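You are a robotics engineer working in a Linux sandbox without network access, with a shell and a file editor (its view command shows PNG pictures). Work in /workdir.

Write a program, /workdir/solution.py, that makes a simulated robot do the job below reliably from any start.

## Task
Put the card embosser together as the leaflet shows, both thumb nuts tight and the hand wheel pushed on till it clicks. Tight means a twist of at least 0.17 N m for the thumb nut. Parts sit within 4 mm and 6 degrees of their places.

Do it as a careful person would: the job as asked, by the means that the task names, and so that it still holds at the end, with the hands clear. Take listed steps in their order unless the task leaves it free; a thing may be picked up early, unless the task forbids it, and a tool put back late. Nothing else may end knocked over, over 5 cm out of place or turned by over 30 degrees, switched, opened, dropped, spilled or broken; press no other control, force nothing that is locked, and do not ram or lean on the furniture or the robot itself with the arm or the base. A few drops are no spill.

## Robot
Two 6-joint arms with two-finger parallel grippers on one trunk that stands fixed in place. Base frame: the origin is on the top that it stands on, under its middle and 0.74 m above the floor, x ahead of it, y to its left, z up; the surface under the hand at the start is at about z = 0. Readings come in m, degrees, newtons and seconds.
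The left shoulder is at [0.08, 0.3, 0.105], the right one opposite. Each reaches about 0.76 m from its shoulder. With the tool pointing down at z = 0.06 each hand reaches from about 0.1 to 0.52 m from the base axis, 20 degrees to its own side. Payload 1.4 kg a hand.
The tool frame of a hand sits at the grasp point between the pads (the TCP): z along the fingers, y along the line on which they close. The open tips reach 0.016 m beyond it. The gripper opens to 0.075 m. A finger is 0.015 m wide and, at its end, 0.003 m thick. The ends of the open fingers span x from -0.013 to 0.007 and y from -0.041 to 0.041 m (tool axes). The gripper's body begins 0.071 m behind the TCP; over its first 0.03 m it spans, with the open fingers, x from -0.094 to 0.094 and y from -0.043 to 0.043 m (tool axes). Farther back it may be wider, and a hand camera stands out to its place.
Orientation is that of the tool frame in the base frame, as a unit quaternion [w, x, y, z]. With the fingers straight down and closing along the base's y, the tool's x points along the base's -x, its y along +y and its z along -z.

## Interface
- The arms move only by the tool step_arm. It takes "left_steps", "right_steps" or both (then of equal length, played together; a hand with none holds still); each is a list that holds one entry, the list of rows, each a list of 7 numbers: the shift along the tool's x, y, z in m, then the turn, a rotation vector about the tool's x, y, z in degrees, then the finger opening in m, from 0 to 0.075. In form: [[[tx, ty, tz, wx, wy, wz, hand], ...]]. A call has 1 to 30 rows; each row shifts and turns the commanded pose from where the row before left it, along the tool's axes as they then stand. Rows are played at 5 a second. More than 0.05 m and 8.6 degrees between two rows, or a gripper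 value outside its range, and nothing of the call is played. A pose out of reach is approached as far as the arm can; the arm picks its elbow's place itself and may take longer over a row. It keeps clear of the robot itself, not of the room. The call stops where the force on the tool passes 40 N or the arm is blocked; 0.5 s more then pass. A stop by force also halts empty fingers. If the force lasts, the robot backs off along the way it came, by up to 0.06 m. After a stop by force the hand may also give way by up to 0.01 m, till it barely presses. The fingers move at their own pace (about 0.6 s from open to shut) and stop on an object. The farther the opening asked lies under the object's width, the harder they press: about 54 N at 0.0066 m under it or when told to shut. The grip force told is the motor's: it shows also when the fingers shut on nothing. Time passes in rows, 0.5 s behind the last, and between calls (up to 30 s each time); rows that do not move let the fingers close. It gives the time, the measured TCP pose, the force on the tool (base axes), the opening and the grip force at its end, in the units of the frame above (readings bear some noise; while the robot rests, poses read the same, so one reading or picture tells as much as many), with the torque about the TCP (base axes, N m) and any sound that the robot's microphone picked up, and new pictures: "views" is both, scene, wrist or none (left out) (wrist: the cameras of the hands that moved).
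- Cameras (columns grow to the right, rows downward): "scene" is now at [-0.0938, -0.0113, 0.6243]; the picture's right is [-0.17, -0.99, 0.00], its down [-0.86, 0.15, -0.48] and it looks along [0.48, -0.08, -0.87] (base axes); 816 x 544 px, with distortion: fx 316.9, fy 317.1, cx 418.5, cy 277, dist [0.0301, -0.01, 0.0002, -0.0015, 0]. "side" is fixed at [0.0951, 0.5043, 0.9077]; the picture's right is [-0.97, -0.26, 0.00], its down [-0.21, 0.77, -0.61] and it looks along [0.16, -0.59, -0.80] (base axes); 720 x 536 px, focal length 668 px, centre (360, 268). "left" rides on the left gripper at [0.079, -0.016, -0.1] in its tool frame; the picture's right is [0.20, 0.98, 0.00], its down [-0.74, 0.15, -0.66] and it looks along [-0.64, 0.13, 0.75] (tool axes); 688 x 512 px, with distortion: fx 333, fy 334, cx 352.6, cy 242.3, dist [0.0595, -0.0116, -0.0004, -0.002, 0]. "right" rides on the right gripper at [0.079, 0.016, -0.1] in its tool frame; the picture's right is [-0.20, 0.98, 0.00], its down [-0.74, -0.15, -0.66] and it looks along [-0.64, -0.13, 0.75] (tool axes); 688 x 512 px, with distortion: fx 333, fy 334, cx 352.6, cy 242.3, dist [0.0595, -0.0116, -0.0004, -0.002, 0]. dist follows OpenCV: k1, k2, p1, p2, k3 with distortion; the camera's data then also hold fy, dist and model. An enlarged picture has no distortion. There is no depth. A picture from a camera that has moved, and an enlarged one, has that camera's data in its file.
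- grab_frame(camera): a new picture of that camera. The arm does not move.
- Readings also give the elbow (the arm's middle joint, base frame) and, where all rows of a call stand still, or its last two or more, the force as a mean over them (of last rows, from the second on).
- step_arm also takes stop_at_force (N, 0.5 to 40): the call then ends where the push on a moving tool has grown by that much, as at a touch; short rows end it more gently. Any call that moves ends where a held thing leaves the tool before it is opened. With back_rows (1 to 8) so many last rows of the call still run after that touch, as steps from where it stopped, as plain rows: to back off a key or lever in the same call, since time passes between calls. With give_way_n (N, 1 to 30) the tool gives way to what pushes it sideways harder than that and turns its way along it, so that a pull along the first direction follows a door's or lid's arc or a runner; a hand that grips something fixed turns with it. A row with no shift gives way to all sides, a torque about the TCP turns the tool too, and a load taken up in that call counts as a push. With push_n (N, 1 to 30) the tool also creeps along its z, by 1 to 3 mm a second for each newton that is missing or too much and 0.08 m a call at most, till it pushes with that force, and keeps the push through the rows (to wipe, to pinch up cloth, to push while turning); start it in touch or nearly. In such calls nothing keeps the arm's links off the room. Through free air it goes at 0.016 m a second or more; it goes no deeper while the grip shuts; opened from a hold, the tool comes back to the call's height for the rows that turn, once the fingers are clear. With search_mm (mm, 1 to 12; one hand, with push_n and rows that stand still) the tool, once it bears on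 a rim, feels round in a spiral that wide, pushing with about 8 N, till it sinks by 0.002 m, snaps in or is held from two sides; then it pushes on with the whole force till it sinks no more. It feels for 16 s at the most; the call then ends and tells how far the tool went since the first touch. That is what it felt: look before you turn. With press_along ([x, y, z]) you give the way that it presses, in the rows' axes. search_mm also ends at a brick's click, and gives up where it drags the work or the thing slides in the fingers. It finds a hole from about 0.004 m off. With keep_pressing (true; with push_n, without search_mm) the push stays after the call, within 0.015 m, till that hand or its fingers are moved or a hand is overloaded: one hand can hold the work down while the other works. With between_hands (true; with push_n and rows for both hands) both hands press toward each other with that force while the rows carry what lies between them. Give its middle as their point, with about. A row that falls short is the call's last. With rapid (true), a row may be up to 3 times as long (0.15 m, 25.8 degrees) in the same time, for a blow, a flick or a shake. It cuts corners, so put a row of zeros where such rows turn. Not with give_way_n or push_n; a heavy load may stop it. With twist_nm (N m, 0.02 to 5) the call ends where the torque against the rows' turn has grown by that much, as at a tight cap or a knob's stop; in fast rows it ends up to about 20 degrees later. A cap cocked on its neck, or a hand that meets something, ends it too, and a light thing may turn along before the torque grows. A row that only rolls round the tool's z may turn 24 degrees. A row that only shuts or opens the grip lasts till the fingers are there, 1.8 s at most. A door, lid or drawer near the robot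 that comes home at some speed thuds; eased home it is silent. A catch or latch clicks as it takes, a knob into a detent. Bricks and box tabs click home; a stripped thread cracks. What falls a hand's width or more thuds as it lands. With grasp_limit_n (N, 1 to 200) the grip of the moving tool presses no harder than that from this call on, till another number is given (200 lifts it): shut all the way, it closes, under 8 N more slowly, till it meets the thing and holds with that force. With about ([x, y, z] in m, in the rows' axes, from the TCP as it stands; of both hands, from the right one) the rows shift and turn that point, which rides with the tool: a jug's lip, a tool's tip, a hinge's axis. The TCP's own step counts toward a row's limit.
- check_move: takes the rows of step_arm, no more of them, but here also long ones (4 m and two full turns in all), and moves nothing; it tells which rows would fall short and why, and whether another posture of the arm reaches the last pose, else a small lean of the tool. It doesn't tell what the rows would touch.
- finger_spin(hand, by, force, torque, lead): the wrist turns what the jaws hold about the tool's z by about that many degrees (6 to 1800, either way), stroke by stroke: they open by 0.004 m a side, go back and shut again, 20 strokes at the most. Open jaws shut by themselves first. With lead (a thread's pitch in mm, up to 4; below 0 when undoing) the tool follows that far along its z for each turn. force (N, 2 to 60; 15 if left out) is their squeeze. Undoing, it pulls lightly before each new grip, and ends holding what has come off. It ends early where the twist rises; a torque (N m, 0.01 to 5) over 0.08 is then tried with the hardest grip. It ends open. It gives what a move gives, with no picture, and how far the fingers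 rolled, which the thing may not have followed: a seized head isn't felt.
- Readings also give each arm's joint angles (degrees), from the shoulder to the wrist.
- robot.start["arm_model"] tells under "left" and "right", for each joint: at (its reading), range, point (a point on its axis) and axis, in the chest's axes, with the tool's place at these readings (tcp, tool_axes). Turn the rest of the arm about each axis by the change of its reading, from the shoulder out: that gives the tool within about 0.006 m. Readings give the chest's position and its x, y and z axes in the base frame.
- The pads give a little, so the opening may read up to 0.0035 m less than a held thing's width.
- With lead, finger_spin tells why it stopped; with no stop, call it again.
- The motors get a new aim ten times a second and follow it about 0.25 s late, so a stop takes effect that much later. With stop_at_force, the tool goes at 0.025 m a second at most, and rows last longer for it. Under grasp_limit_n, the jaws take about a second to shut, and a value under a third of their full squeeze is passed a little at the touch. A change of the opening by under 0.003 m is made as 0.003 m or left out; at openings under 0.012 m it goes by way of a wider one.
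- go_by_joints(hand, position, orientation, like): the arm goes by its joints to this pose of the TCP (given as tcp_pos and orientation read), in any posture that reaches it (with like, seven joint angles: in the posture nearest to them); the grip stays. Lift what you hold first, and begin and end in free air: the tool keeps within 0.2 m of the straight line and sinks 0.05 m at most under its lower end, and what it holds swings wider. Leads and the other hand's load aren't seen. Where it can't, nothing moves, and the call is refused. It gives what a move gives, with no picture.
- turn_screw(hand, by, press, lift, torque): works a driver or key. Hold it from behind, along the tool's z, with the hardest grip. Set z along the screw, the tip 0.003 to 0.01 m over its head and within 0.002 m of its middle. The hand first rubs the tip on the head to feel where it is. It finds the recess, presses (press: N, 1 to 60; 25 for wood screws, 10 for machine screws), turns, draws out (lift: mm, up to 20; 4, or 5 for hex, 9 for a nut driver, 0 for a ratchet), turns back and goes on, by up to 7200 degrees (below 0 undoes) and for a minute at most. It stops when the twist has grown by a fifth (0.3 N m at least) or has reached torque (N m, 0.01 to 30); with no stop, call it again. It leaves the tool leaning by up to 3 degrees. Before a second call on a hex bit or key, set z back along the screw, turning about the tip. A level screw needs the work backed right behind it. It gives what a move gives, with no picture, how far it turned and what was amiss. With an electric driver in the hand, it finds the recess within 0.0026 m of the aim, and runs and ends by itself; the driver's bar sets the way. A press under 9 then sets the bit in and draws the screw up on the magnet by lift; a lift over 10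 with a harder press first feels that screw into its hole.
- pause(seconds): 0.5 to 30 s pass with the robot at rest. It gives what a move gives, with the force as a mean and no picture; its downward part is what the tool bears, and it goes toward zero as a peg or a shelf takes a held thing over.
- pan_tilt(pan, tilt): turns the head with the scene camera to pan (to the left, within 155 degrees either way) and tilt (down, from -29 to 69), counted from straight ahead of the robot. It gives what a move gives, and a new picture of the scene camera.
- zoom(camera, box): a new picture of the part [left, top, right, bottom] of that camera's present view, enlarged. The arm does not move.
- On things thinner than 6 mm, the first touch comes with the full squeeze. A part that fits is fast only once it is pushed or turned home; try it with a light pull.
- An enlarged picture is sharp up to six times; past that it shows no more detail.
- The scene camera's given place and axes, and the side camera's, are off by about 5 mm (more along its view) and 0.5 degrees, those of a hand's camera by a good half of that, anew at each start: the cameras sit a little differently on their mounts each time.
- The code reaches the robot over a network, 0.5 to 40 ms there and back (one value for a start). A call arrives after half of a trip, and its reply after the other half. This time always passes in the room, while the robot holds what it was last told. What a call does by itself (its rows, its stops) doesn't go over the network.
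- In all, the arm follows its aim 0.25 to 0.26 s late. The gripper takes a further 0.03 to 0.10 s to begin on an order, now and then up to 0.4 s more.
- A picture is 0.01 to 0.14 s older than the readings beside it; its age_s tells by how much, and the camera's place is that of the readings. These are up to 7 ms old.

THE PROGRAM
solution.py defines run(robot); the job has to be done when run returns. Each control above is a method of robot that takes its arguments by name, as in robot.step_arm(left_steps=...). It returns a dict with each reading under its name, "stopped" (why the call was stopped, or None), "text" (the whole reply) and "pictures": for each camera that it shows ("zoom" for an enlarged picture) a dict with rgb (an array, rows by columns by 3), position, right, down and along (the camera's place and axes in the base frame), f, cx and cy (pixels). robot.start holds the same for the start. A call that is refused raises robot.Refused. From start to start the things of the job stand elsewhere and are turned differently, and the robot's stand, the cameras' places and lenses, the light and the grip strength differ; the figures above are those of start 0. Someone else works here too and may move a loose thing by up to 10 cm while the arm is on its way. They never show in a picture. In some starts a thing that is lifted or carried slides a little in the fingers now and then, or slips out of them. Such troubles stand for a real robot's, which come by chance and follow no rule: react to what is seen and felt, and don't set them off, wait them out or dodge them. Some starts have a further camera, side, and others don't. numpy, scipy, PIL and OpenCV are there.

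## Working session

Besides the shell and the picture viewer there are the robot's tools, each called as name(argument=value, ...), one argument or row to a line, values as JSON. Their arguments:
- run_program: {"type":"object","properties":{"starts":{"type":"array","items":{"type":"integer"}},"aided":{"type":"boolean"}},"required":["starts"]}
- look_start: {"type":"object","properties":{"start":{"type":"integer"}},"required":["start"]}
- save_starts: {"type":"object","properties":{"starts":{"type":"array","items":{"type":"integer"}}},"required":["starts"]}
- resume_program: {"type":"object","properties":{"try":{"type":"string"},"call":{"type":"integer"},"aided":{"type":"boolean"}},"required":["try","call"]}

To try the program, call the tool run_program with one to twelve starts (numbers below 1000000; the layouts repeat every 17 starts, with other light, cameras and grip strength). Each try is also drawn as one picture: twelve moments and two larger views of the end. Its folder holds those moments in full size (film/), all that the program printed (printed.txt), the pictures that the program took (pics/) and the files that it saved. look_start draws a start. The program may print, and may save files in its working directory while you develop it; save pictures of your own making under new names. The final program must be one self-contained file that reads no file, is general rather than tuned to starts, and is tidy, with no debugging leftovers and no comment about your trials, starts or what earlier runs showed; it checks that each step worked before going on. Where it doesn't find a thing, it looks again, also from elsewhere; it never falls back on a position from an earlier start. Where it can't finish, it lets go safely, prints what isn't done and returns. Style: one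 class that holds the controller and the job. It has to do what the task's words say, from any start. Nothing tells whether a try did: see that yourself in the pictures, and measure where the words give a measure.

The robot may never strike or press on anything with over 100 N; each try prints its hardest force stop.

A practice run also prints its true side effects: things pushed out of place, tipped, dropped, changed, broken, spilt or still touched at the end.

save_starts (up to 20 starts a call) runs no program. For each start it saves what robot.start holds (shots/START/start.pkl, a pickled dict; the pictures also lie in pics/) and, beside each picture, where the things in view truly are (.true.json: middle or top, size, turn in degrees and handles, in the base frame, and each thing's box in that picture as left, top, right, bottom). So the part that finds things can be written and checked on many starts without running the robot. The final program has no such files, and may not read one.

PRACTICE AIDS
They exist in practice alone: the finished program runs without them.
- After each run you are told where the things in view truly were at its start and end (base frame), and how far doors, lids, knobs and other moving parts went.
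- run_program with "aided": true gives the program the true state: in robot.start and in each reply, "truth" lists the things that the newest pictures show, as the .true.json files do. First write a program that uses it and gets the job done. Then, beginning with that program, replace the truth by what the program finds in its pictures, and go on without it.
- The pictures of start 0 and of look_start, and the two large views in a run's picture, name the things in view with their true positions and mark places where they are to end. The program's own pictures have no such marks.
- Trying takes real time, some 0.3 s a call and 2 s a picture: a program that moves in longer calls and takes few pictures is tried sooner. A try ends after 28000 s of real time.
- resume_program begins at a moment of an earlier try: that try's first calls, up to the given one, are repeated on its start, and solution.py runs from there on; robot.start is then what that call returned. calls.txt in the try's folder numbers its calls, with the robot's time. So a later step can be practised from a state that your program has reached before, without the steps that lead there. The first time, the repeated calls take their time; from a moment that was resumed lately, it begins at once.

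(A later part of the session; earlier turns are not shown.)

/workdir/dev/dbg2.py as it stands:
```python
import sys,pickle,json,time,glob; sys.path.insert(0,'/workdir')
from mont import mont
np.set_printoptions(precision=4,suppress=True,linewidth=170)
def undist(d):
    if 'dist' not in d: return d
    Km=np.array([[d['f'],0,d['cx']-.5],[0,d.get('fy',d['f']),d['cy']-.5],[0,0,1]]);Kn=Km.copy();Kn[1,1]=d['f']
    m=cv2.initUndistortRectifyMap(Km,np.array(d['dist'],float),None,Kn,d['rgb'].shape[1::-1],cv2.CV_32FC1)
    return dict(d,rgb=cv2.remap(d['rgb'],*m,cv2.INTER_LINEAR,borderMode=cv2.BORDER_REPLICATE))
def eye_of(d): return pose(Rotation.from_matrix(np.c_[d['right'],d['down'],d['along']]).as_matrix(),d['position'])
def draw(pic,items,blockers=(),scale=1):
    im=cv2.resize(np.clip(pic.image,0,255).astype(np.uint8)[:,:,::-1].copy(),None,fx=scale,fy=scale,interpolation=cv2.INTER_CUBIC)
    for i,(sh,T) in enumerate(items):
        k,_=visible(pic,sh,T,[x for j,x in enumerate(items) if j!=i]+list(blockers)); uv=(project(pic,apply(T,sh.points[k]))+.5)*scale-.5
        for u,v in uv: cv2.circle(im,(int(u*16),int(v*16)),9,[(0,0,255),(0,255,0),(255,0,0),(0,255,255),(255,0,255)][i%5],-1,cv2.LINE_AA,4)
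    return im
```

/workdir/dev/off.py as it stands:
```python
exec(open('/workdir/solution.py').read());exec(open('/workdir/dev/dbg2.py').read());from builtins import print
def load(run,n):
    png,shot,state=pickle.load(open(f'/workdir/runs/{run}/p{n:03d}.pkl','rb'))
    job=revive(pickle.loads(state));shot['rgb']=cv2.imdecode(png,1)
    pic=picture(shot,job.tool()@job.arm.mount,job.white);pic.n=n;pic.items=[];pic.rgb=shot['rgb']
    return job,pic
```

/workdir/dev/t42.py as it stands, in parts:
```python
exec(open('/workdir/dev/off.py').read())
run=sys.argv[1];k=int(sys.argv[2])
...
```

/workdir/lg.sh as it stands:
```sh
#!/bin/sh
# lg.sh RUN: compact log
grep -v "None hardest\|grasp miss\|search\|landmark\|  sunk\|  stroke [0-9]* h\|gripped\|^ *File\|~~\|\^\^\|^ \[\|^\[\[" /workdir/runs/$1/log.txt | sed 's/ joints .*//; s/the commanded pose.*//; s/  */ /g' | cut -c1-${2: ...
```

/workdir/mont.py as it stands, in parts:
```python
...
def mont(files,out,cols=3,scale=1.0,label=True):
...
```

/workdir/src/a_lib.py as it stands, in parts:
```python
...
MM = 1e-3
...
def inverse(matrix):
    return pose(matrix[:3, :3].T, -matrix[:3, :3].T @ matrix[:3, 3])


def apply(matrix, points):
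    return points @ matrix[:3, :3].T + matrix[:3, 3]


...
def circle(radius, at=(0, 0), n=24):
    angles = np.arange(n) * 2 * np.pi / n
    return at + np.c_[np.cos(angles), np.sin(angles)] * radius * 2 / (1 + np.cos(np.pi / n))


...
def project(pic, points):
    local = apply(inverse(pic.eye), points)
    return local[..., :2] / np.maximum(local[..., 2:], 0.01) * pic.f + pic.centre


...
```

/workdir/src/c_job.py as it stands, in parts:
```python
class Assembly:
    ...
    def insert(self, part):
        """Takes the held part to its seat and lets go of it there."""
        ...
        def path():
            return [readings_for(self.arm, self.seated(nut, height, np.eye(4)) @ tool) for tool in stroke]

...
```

View /workdir/runs/038_start14/film.png

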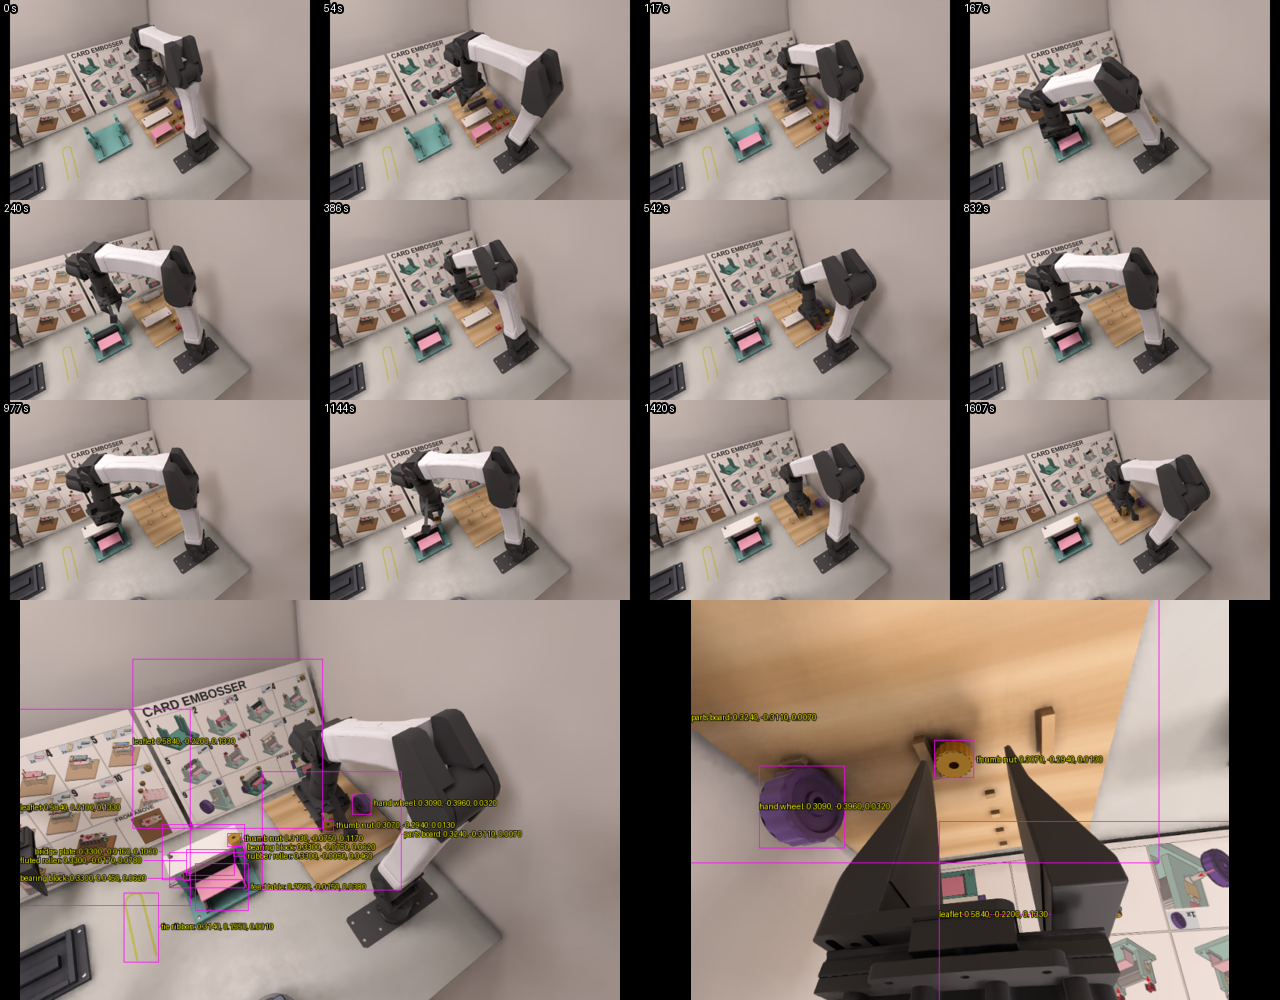

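```bash
cd /workdir && ./lg.sh 038_start14 | grep -n "==\|plan\|stage" | tail -32; ls runs/038_start14/p*.pkl | tail -30 | tr '\n' ' '; cat mont.py
```

```text
64: plan pressure block ease -0.2 [ 4.9 0. 24.6] [ 0. 25. 0.] [ 200.1 -310.8 3.2] [-0.5 0.3 1.5]
65: stage 1.822043952955133 4.0 [ 3. 0. 25.3] [ 0. 15. 0.] [ 214.2 -228.2 2.3] [ 0. 0. -0.4]
66:== call 239 t 557 real 318 pressure block
67: plan pressure block ease 2.2 [-3. 0. 25.3] [ 0. -15. 0.] [ 213. -228.6 3. ] [-0. 0.2 -0.3]
72:== call 262 t 600 real 342 bridge plate
73: plan bridge plate ease 2.5 [-0. -1.7 13.6] [ 7.9 -7.9 89.8] [ 305.3 -256.4 11.9] [-0.8 -0.5 0.6]
84:== call 300 t 694 real 402 thumb nut
85: plan thumb nut ease 3.6 [-2. 0. 21.] [ 0. -10. 0.] [ 200.4 -399.8 5.6] [-0.4 -0. -0.3]
91:== call 306 t 709 real 410 thumb nut
94: plan thumb nut ease 2.3 [ 1. 0. 21.2] [0. 5. 0.] [ 199.8 -402.6 4.2] [-0. 0. -0.6]
111:== call 471 t 1217 real 645 thumb nut
112: plan thumb nut ease 0.8 [-3. 0. 20.8] [ 0. -15. 0.] [ 250.8 -402.6 3. ] [-0.4 -0.1 -0.3]
115:== call 473 t 1225 real 650 thumb nut
117: plan thumb nut ease -1.6 [-5.8 0. 19.6] [ 0. -30. 0.] [ 250.9 -404.7 0.4] [ 0.2 0. -1.8]
118: stage -2.2139265397394694 -0.9639265397394695 [ 1. 0. 21.2] [0. 5. 0.] [ 214.2 -228.2 2.3] [ 0. 0. -0.4]
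119:== call 496 t 1305 real 730 thumb nut
120: plan thumb nut ease -0.1 [-3. 0. 20.8] [ 0. -15. 0.] [ 217.2 -225.6 2.4] [ 0.8 -0.5 -0.3]
121: stage 0.61225208093951 1.5705769729286254 [-0. 0. 21.2] [ 0. -0. 0.] [ 305.5 -276.4 3.1] [ 0. 0. -0.4]
122:== call 514 t 1373 real 789 thumb nut
123: plan thumb nut ease -0.2 [-3. 0. 20.8] [ 0. -15. 0.] [ 303.7 -277.1 2. ] [-0.2 0.3 -0.6]
124: stage 0.61225208093951 1.4691073033924595 [-0. 0. 21.2] [ 0. -0. 0.] [ 305.5 -276.4 3.1] [ 0. 0. -0.4]
125:== call 532 t 1440 real 847 thumb nut
126: plan thumb nut ease -0.3 [-3. 0. 20.8] [ 0. -15. 0.] [ 306.4 -278.1 1.8] [ 0. -0.2 -0. ]
127: stage 0.4984212585497153 1.3317545918830487 [-0. 0. 21.2] [ 0. -0. 0.] [ 305.5 -276.4 3.1] [ 0. 0. -0.4]
128:== call 551 t 1508 real 904 thumb nut
129: plan thumb nut ease -0.1 [-3. 0. 20.8] [ 0. -15. 0.] [ 298.3 -278.9 1.8] [0. 1.3 0.3]
130: stage 0.5437813954753827 0.9604480621420494 [-1. 0. 21.2] [ 0. -5. 0.] [ 305.5 -276.4 3.1] [ 0. 0. -0.4]
131:== call 570 t 1575 real 962 thumb nut
132: plan thumb nut ease 2.0 [-3. 0. 20.8] [ 0. -15. 0.] [ 297.4 -282.5 4.4] [-1. 1.3 0.2]
133:== call 584 t 1605 real 980 thumb nut
134: plan thumb nut ease 1.9 [-3. 0. 20.8] [ 0. -15. 0.] [ 297.5 -288.2 3.8] [-0.1 2.3 -1.5]
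142:== call 586 t 1607 real 983 end
runs/038_start14/p480.pkl runs/038_start14/p483.pkl runs/038_start14/p485.pkl runs/038_start14/p487.pkl runs/038_start14/p492.pkl runs/038_start14/p498.pkl runs/038_start14/p501.pkl runs/038_start14/p503.pkl runs/038_start14/p505.pkl runs/038_start14/p510.pkl runs/038_start14/p516.pkl runs/038_start14/p519.pkl runs/038_start14/p521.pkl runs/038_start14/p523.pkl runs/038_start14/p528.pkl runs/038_start14/p534.pkl runs/038_start14/p537.pkl runs/038_start14/p539.pkl runs/038_start14/p541.pkl runs/038_start14/p546.pkl runs/038_start14/p553.pkl runs/038_start14/p556.pkl runs/038_start14/p558.pkl runs/038_start14/p560.pkl runs/038_start14/p565.pkl runs/038_start14/p572.pkl runs/038_start14/p575.pkl runs/038_start14/p577.pkl runs/038_start14/p579.pkl runs/038_start14/p586.pkl import sys,cv2,numpy as np
def mont(files,out,cols=3,scale=1.0,label=True):
    ims=[cv2.imread(f) if isinstance(f,str) else f for f in files]
    ims=[cv2.resize(i,None,fx=scale,fy=scale,interpolation=cv2.INTER_AREA if scale<1 else cv2.INTER_CUBIC) for i in ims]
    h=max(i.shape[0] for i in ims); w=max(i.shape[1] for i in ims)
    rows=(len(ims)+cols-1)//cols
    M=np.zeros((rows*h,cols*w,3),np.uint8)
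    for k,i in enumerate(ims):
        r,c=divmod(k,cols); M[r*h:r*h+i.shape[0],c*w:c*w+i.shape[1]]=i
        if label:
            t=files[k].split('/')[-1] if isinstance(files[k],str) else str(k)
            cv2.putText(M,t,(c*w+4,r*h+14),cv2.FONT_HERSHEY_SIMPLEX,0.45,(0,255,255),1)
    cv2.imwrite(out,M)
if __name__=='__main__':
    mont(sys.argv[4:],sys.argv[1],int(sys.argv[2]),float(sys.argv[3]))
```

```bash
cd /workdir && cat > dev/t47.py <<'E'
exec(open('/workdir/dev/off.py').read())
def ortho(run,n,z=4,box=(-200,200,-450,-50),s=2):
    job,pic=load(run,n);x0,x1,y0,y1=box
    ys,xs=np.meshgrid(np.arange(y1,y0,-1/s),np.arange(x1,x0,-1/s))
    P=apply(job.site,np.c_[xs.ravel(),ys.ravel(),np.full(xs.size,z)]*MM);uv=project(pic,P).reshape(*xs.shape,2).astype(np.float32)
    im=cv2.remap(pic.rgb[:,:,::-1].copy(),uv,None,cv2.INTER_LINEAR)
    for v in range(x0,x1,50): cv2.line(im,(0,(x1-v)*s),(9999,(x1-v)*s),(255,0,0),1);cv2.putText(im,str(v),(2,(x1-v)*s-2),0,.4,(255,255,0))
    for v in range(y0,y1,50): cv2.line(im,((y1-v)*s,0),((y1-v)*s,9999),(255,0,0),1);cv2.putText(im,str(v),((y1-v)*s-36,10),0,.4,(255,255,0))
    for p in job.parts:
        if p.lay is not None:
            x,y,_=apply(inverse(job.site),p.lay[:3,3])/MM;cv2.circle(im,(int((y1-y)*s),int((x1-x)*s)),4,(0,0,255),-1)
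    return im
if __name__=='__main__':
    mont([ortho(sys.argv[1],int(n)) for n in sys.argv[2:]],'/workdir/v/a.png',2,1)
E
python3 - <<'E'
import sys;sys.path.insert(0,'/workdir')
from mont import mont
mont(['/workdir/runs/038_start14/o%03d.jpg'%n for n in (306,473,492,510,572,586)],'/workdir/v/a.png',3,.7)
E
ls runs/038_start14/o3[0-2]*.jpg runs/038_start14/o4[67]*.jpg; ls runs/038_start3/o*.jpg | tail -30 | tr '\n' ' '; ./lg.sh 038_start3 | grep -n "==\|plan\|stage" | tail -12
```

```text
runs/038_start14/o300.jpg
runs/038_start14/o302.jpg
runs/038_start14/o305.jpg
runs/038_start14/o309.jpg
runs/038_start14/o311.jpg
runs/038_start14/o313.jpg
runs/038_start14/o316.jpg
runs/038_start14/o318.jpg
runs/038_start14/o320.jpg
runs/038_start14/o326.jpg
runs/038_start14/o327.jpg
runs/038_start14/o328.jpg
runs/038_start14/o464.jpg
runs/038_start14/o468.jpg
runs/038_start14/o471.jpg
runs/038_start14/o473.jpg
runs/038_start14/o476.jpg
runs/038_start14/o478.jpg
runs/038_start3/o482.jpg runs/038_start3/o483.jpg runs/038_start3/o489.jpg runs/038_start3/o490.jpg runs/038_start3/o494.jpg runs/038_start3/o495.jpg runs/038_start3/o497.jpg runs/038_start3/o498.jpg runs/038_start3/o500.jpg runs/038_start3/o501.jpg runs/038_start3/o503.jpg runs/038_start3/o504.jpg runs/038_start3/o506.jpg runs/038_start3/o507.jpg runs/038_start3/o509.jpg runs/038_start3/o510.jpg runs/038_start3/o512.jpg runs/038_start3/o513.jpg runs/038_start3/o515.jpg runs/038_start3/o516.jpg runs/038_start3/o518.jpg runs/038_start3/o519.jpg runs/038_start3/o521.jpg runs/038_start3/o522.jpg runs/038_start3/o528.jpg runs/038_start3/o529.jpg runs/038_start3/o536.jpg runs/038_start3/o537.jpg runs/038_start3/o541.jpg runs/038_start3/o542.jpg 45: stage 1.795352086288965 4.0 [ 2. 0. 25.5] [ 0. 10. 0.] [ 224.5 -236.6 2.8] [ 0. 0.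 -0.5]
46:== call 186 t 419 real 251 pressure block
47: plan pressure block ease 2.2 [-3. 0. 25.3] [ 0. -15. 0.] [ 223.1 -238.3 2.8] [-0.4 0.3 -0.5]
52:== call 211 t 469 real 277 bridge plate
53: plan bridge plate ease 1.3 [-0. -1.7 13.6] [ 7.9 -7.9 89.8] [ 318.4 -252.4 11.1] [-0.7 1.2 8.9]
94:== call 313 t 739 real 435 thumb nut
95: plan thumb nut ease 3.6 [-2. 0. 21.] [ 0. -10. 0.] [ 235.7 -409.6 5.4] [-0.3 -0.1 -0. ]
109:== call 461 t 1200 real 640 thumb nut
110: plan thumb nut ease 0.1 [-3. 0. 20.8] [ 0. -15. 0.] [ 284.3 -404.7 2.4] [ 0.3 -0.6 0.1]
112:== call 463 t 1207 real 645 thumb nut
113: plan thumb nut ease 1.5 [-3. 0. 20.8] [ 0. -15. 0.] [ 282.2 -305.5 3.8] [ 0.4 -0.6 -0.2]
145:== call 542 t 1367 real 750 end[ WARN:0@0.007] global loadsave.cpp:275 findDecoder imread_('/workdir/runs/038_start14/o306.jpg'): can't open/read file: check file path/integrity
Traceback (most recent call last):
  File "<stdin>", line 3, in <module>
  File "/workdir/mont.py", line 4, in mont
    ims=[cv2.resize(i,None,fx=scale,fy=scale,interpolation=cv2.INTER_AREA if scale<1 else cv2.INTER_CUBIC) for i in ims]
         ~~~~~~~~~~^^^^^^^^^^^^^^^^^^^^^^^^^^^^^^^^^^^^^^^^^^^^^^^^^^^^^^^^^^^^^^^^^^^^^^^^^^^^^^^^^^^^^^^
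cv2.error: OpenCV(4.12.0) /io/opencv/modules/imgproc/src/resize.cpp:4208: error: (-215:Assertion failed) !ssize.empty() in function 'resize'
```

View /workdir/v/a.png

```text
The path /workdir/v/a.png does not exist. Please provide a valid path.
```

```bash
cd /workdir && mkdir -p v && python3 dev/t47.py 038_start14 302 305 473 492 2>&1 | tail -3; ./lg.sh 038_start3 | tail -34
```

```text
== call 463 t 1207 real 645 thumb nut
 plan thumb nut ease 1.5 [-3. 0. 20.8] [ 0. -15. 0.] [ 282.2 -305.5 3.8] [ 0.4 -0.6 -0.2]
 stud 483 0.82 0.39 [-0.6 -0.1 -0. ] [-0. 0. 0.]
 gauge -1.18583956191293 [-10.8 4.6 10.3] [-3. 2.4 16.4]
 line up 495 height 0.3 off [-6.8 -3.95 0.2 ]
 line up 498 height 0.1 off [-3.06 -4.7 0.1 ]
 line up 501 height 1.4 off [-2.47 -4.25 0.15]
 line up 504 height 0.9 off [-2.76 -3.41 0.21]
 line up 507 height 1.5 off [-2.37 -4.51 0.15]
 line up 510 height 0.7 off [-2.37 -4.46 0.13]
 line up 513 height 0.6 off [-2.21 -4.03 0.12]
 line up 516 height 1.1 off [-2.92 -3.77 0.11]
 line up 519 height 0.5 off [-3.38 -3.85 0.1 ]
 line up 522 height 1.8 off [-3.64 -3.72 0.16]
 shaken 1.2 in 0.9
 shaken 1.7 in 1.1
 seen in -0.9
 gauge -3.8153366039057293 [-0.9 -0.5 7.7] [-1.7 1.8 15.3]
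 see 542 thumb nut NONE
 see 542 thumb nut NONE
 see 542 thumb nut NONE
Traceback (most recent call last):
RuntimeError: the thumb nut isn't to be seen in the fingers

== call 542 t 1367 real 750 end
```

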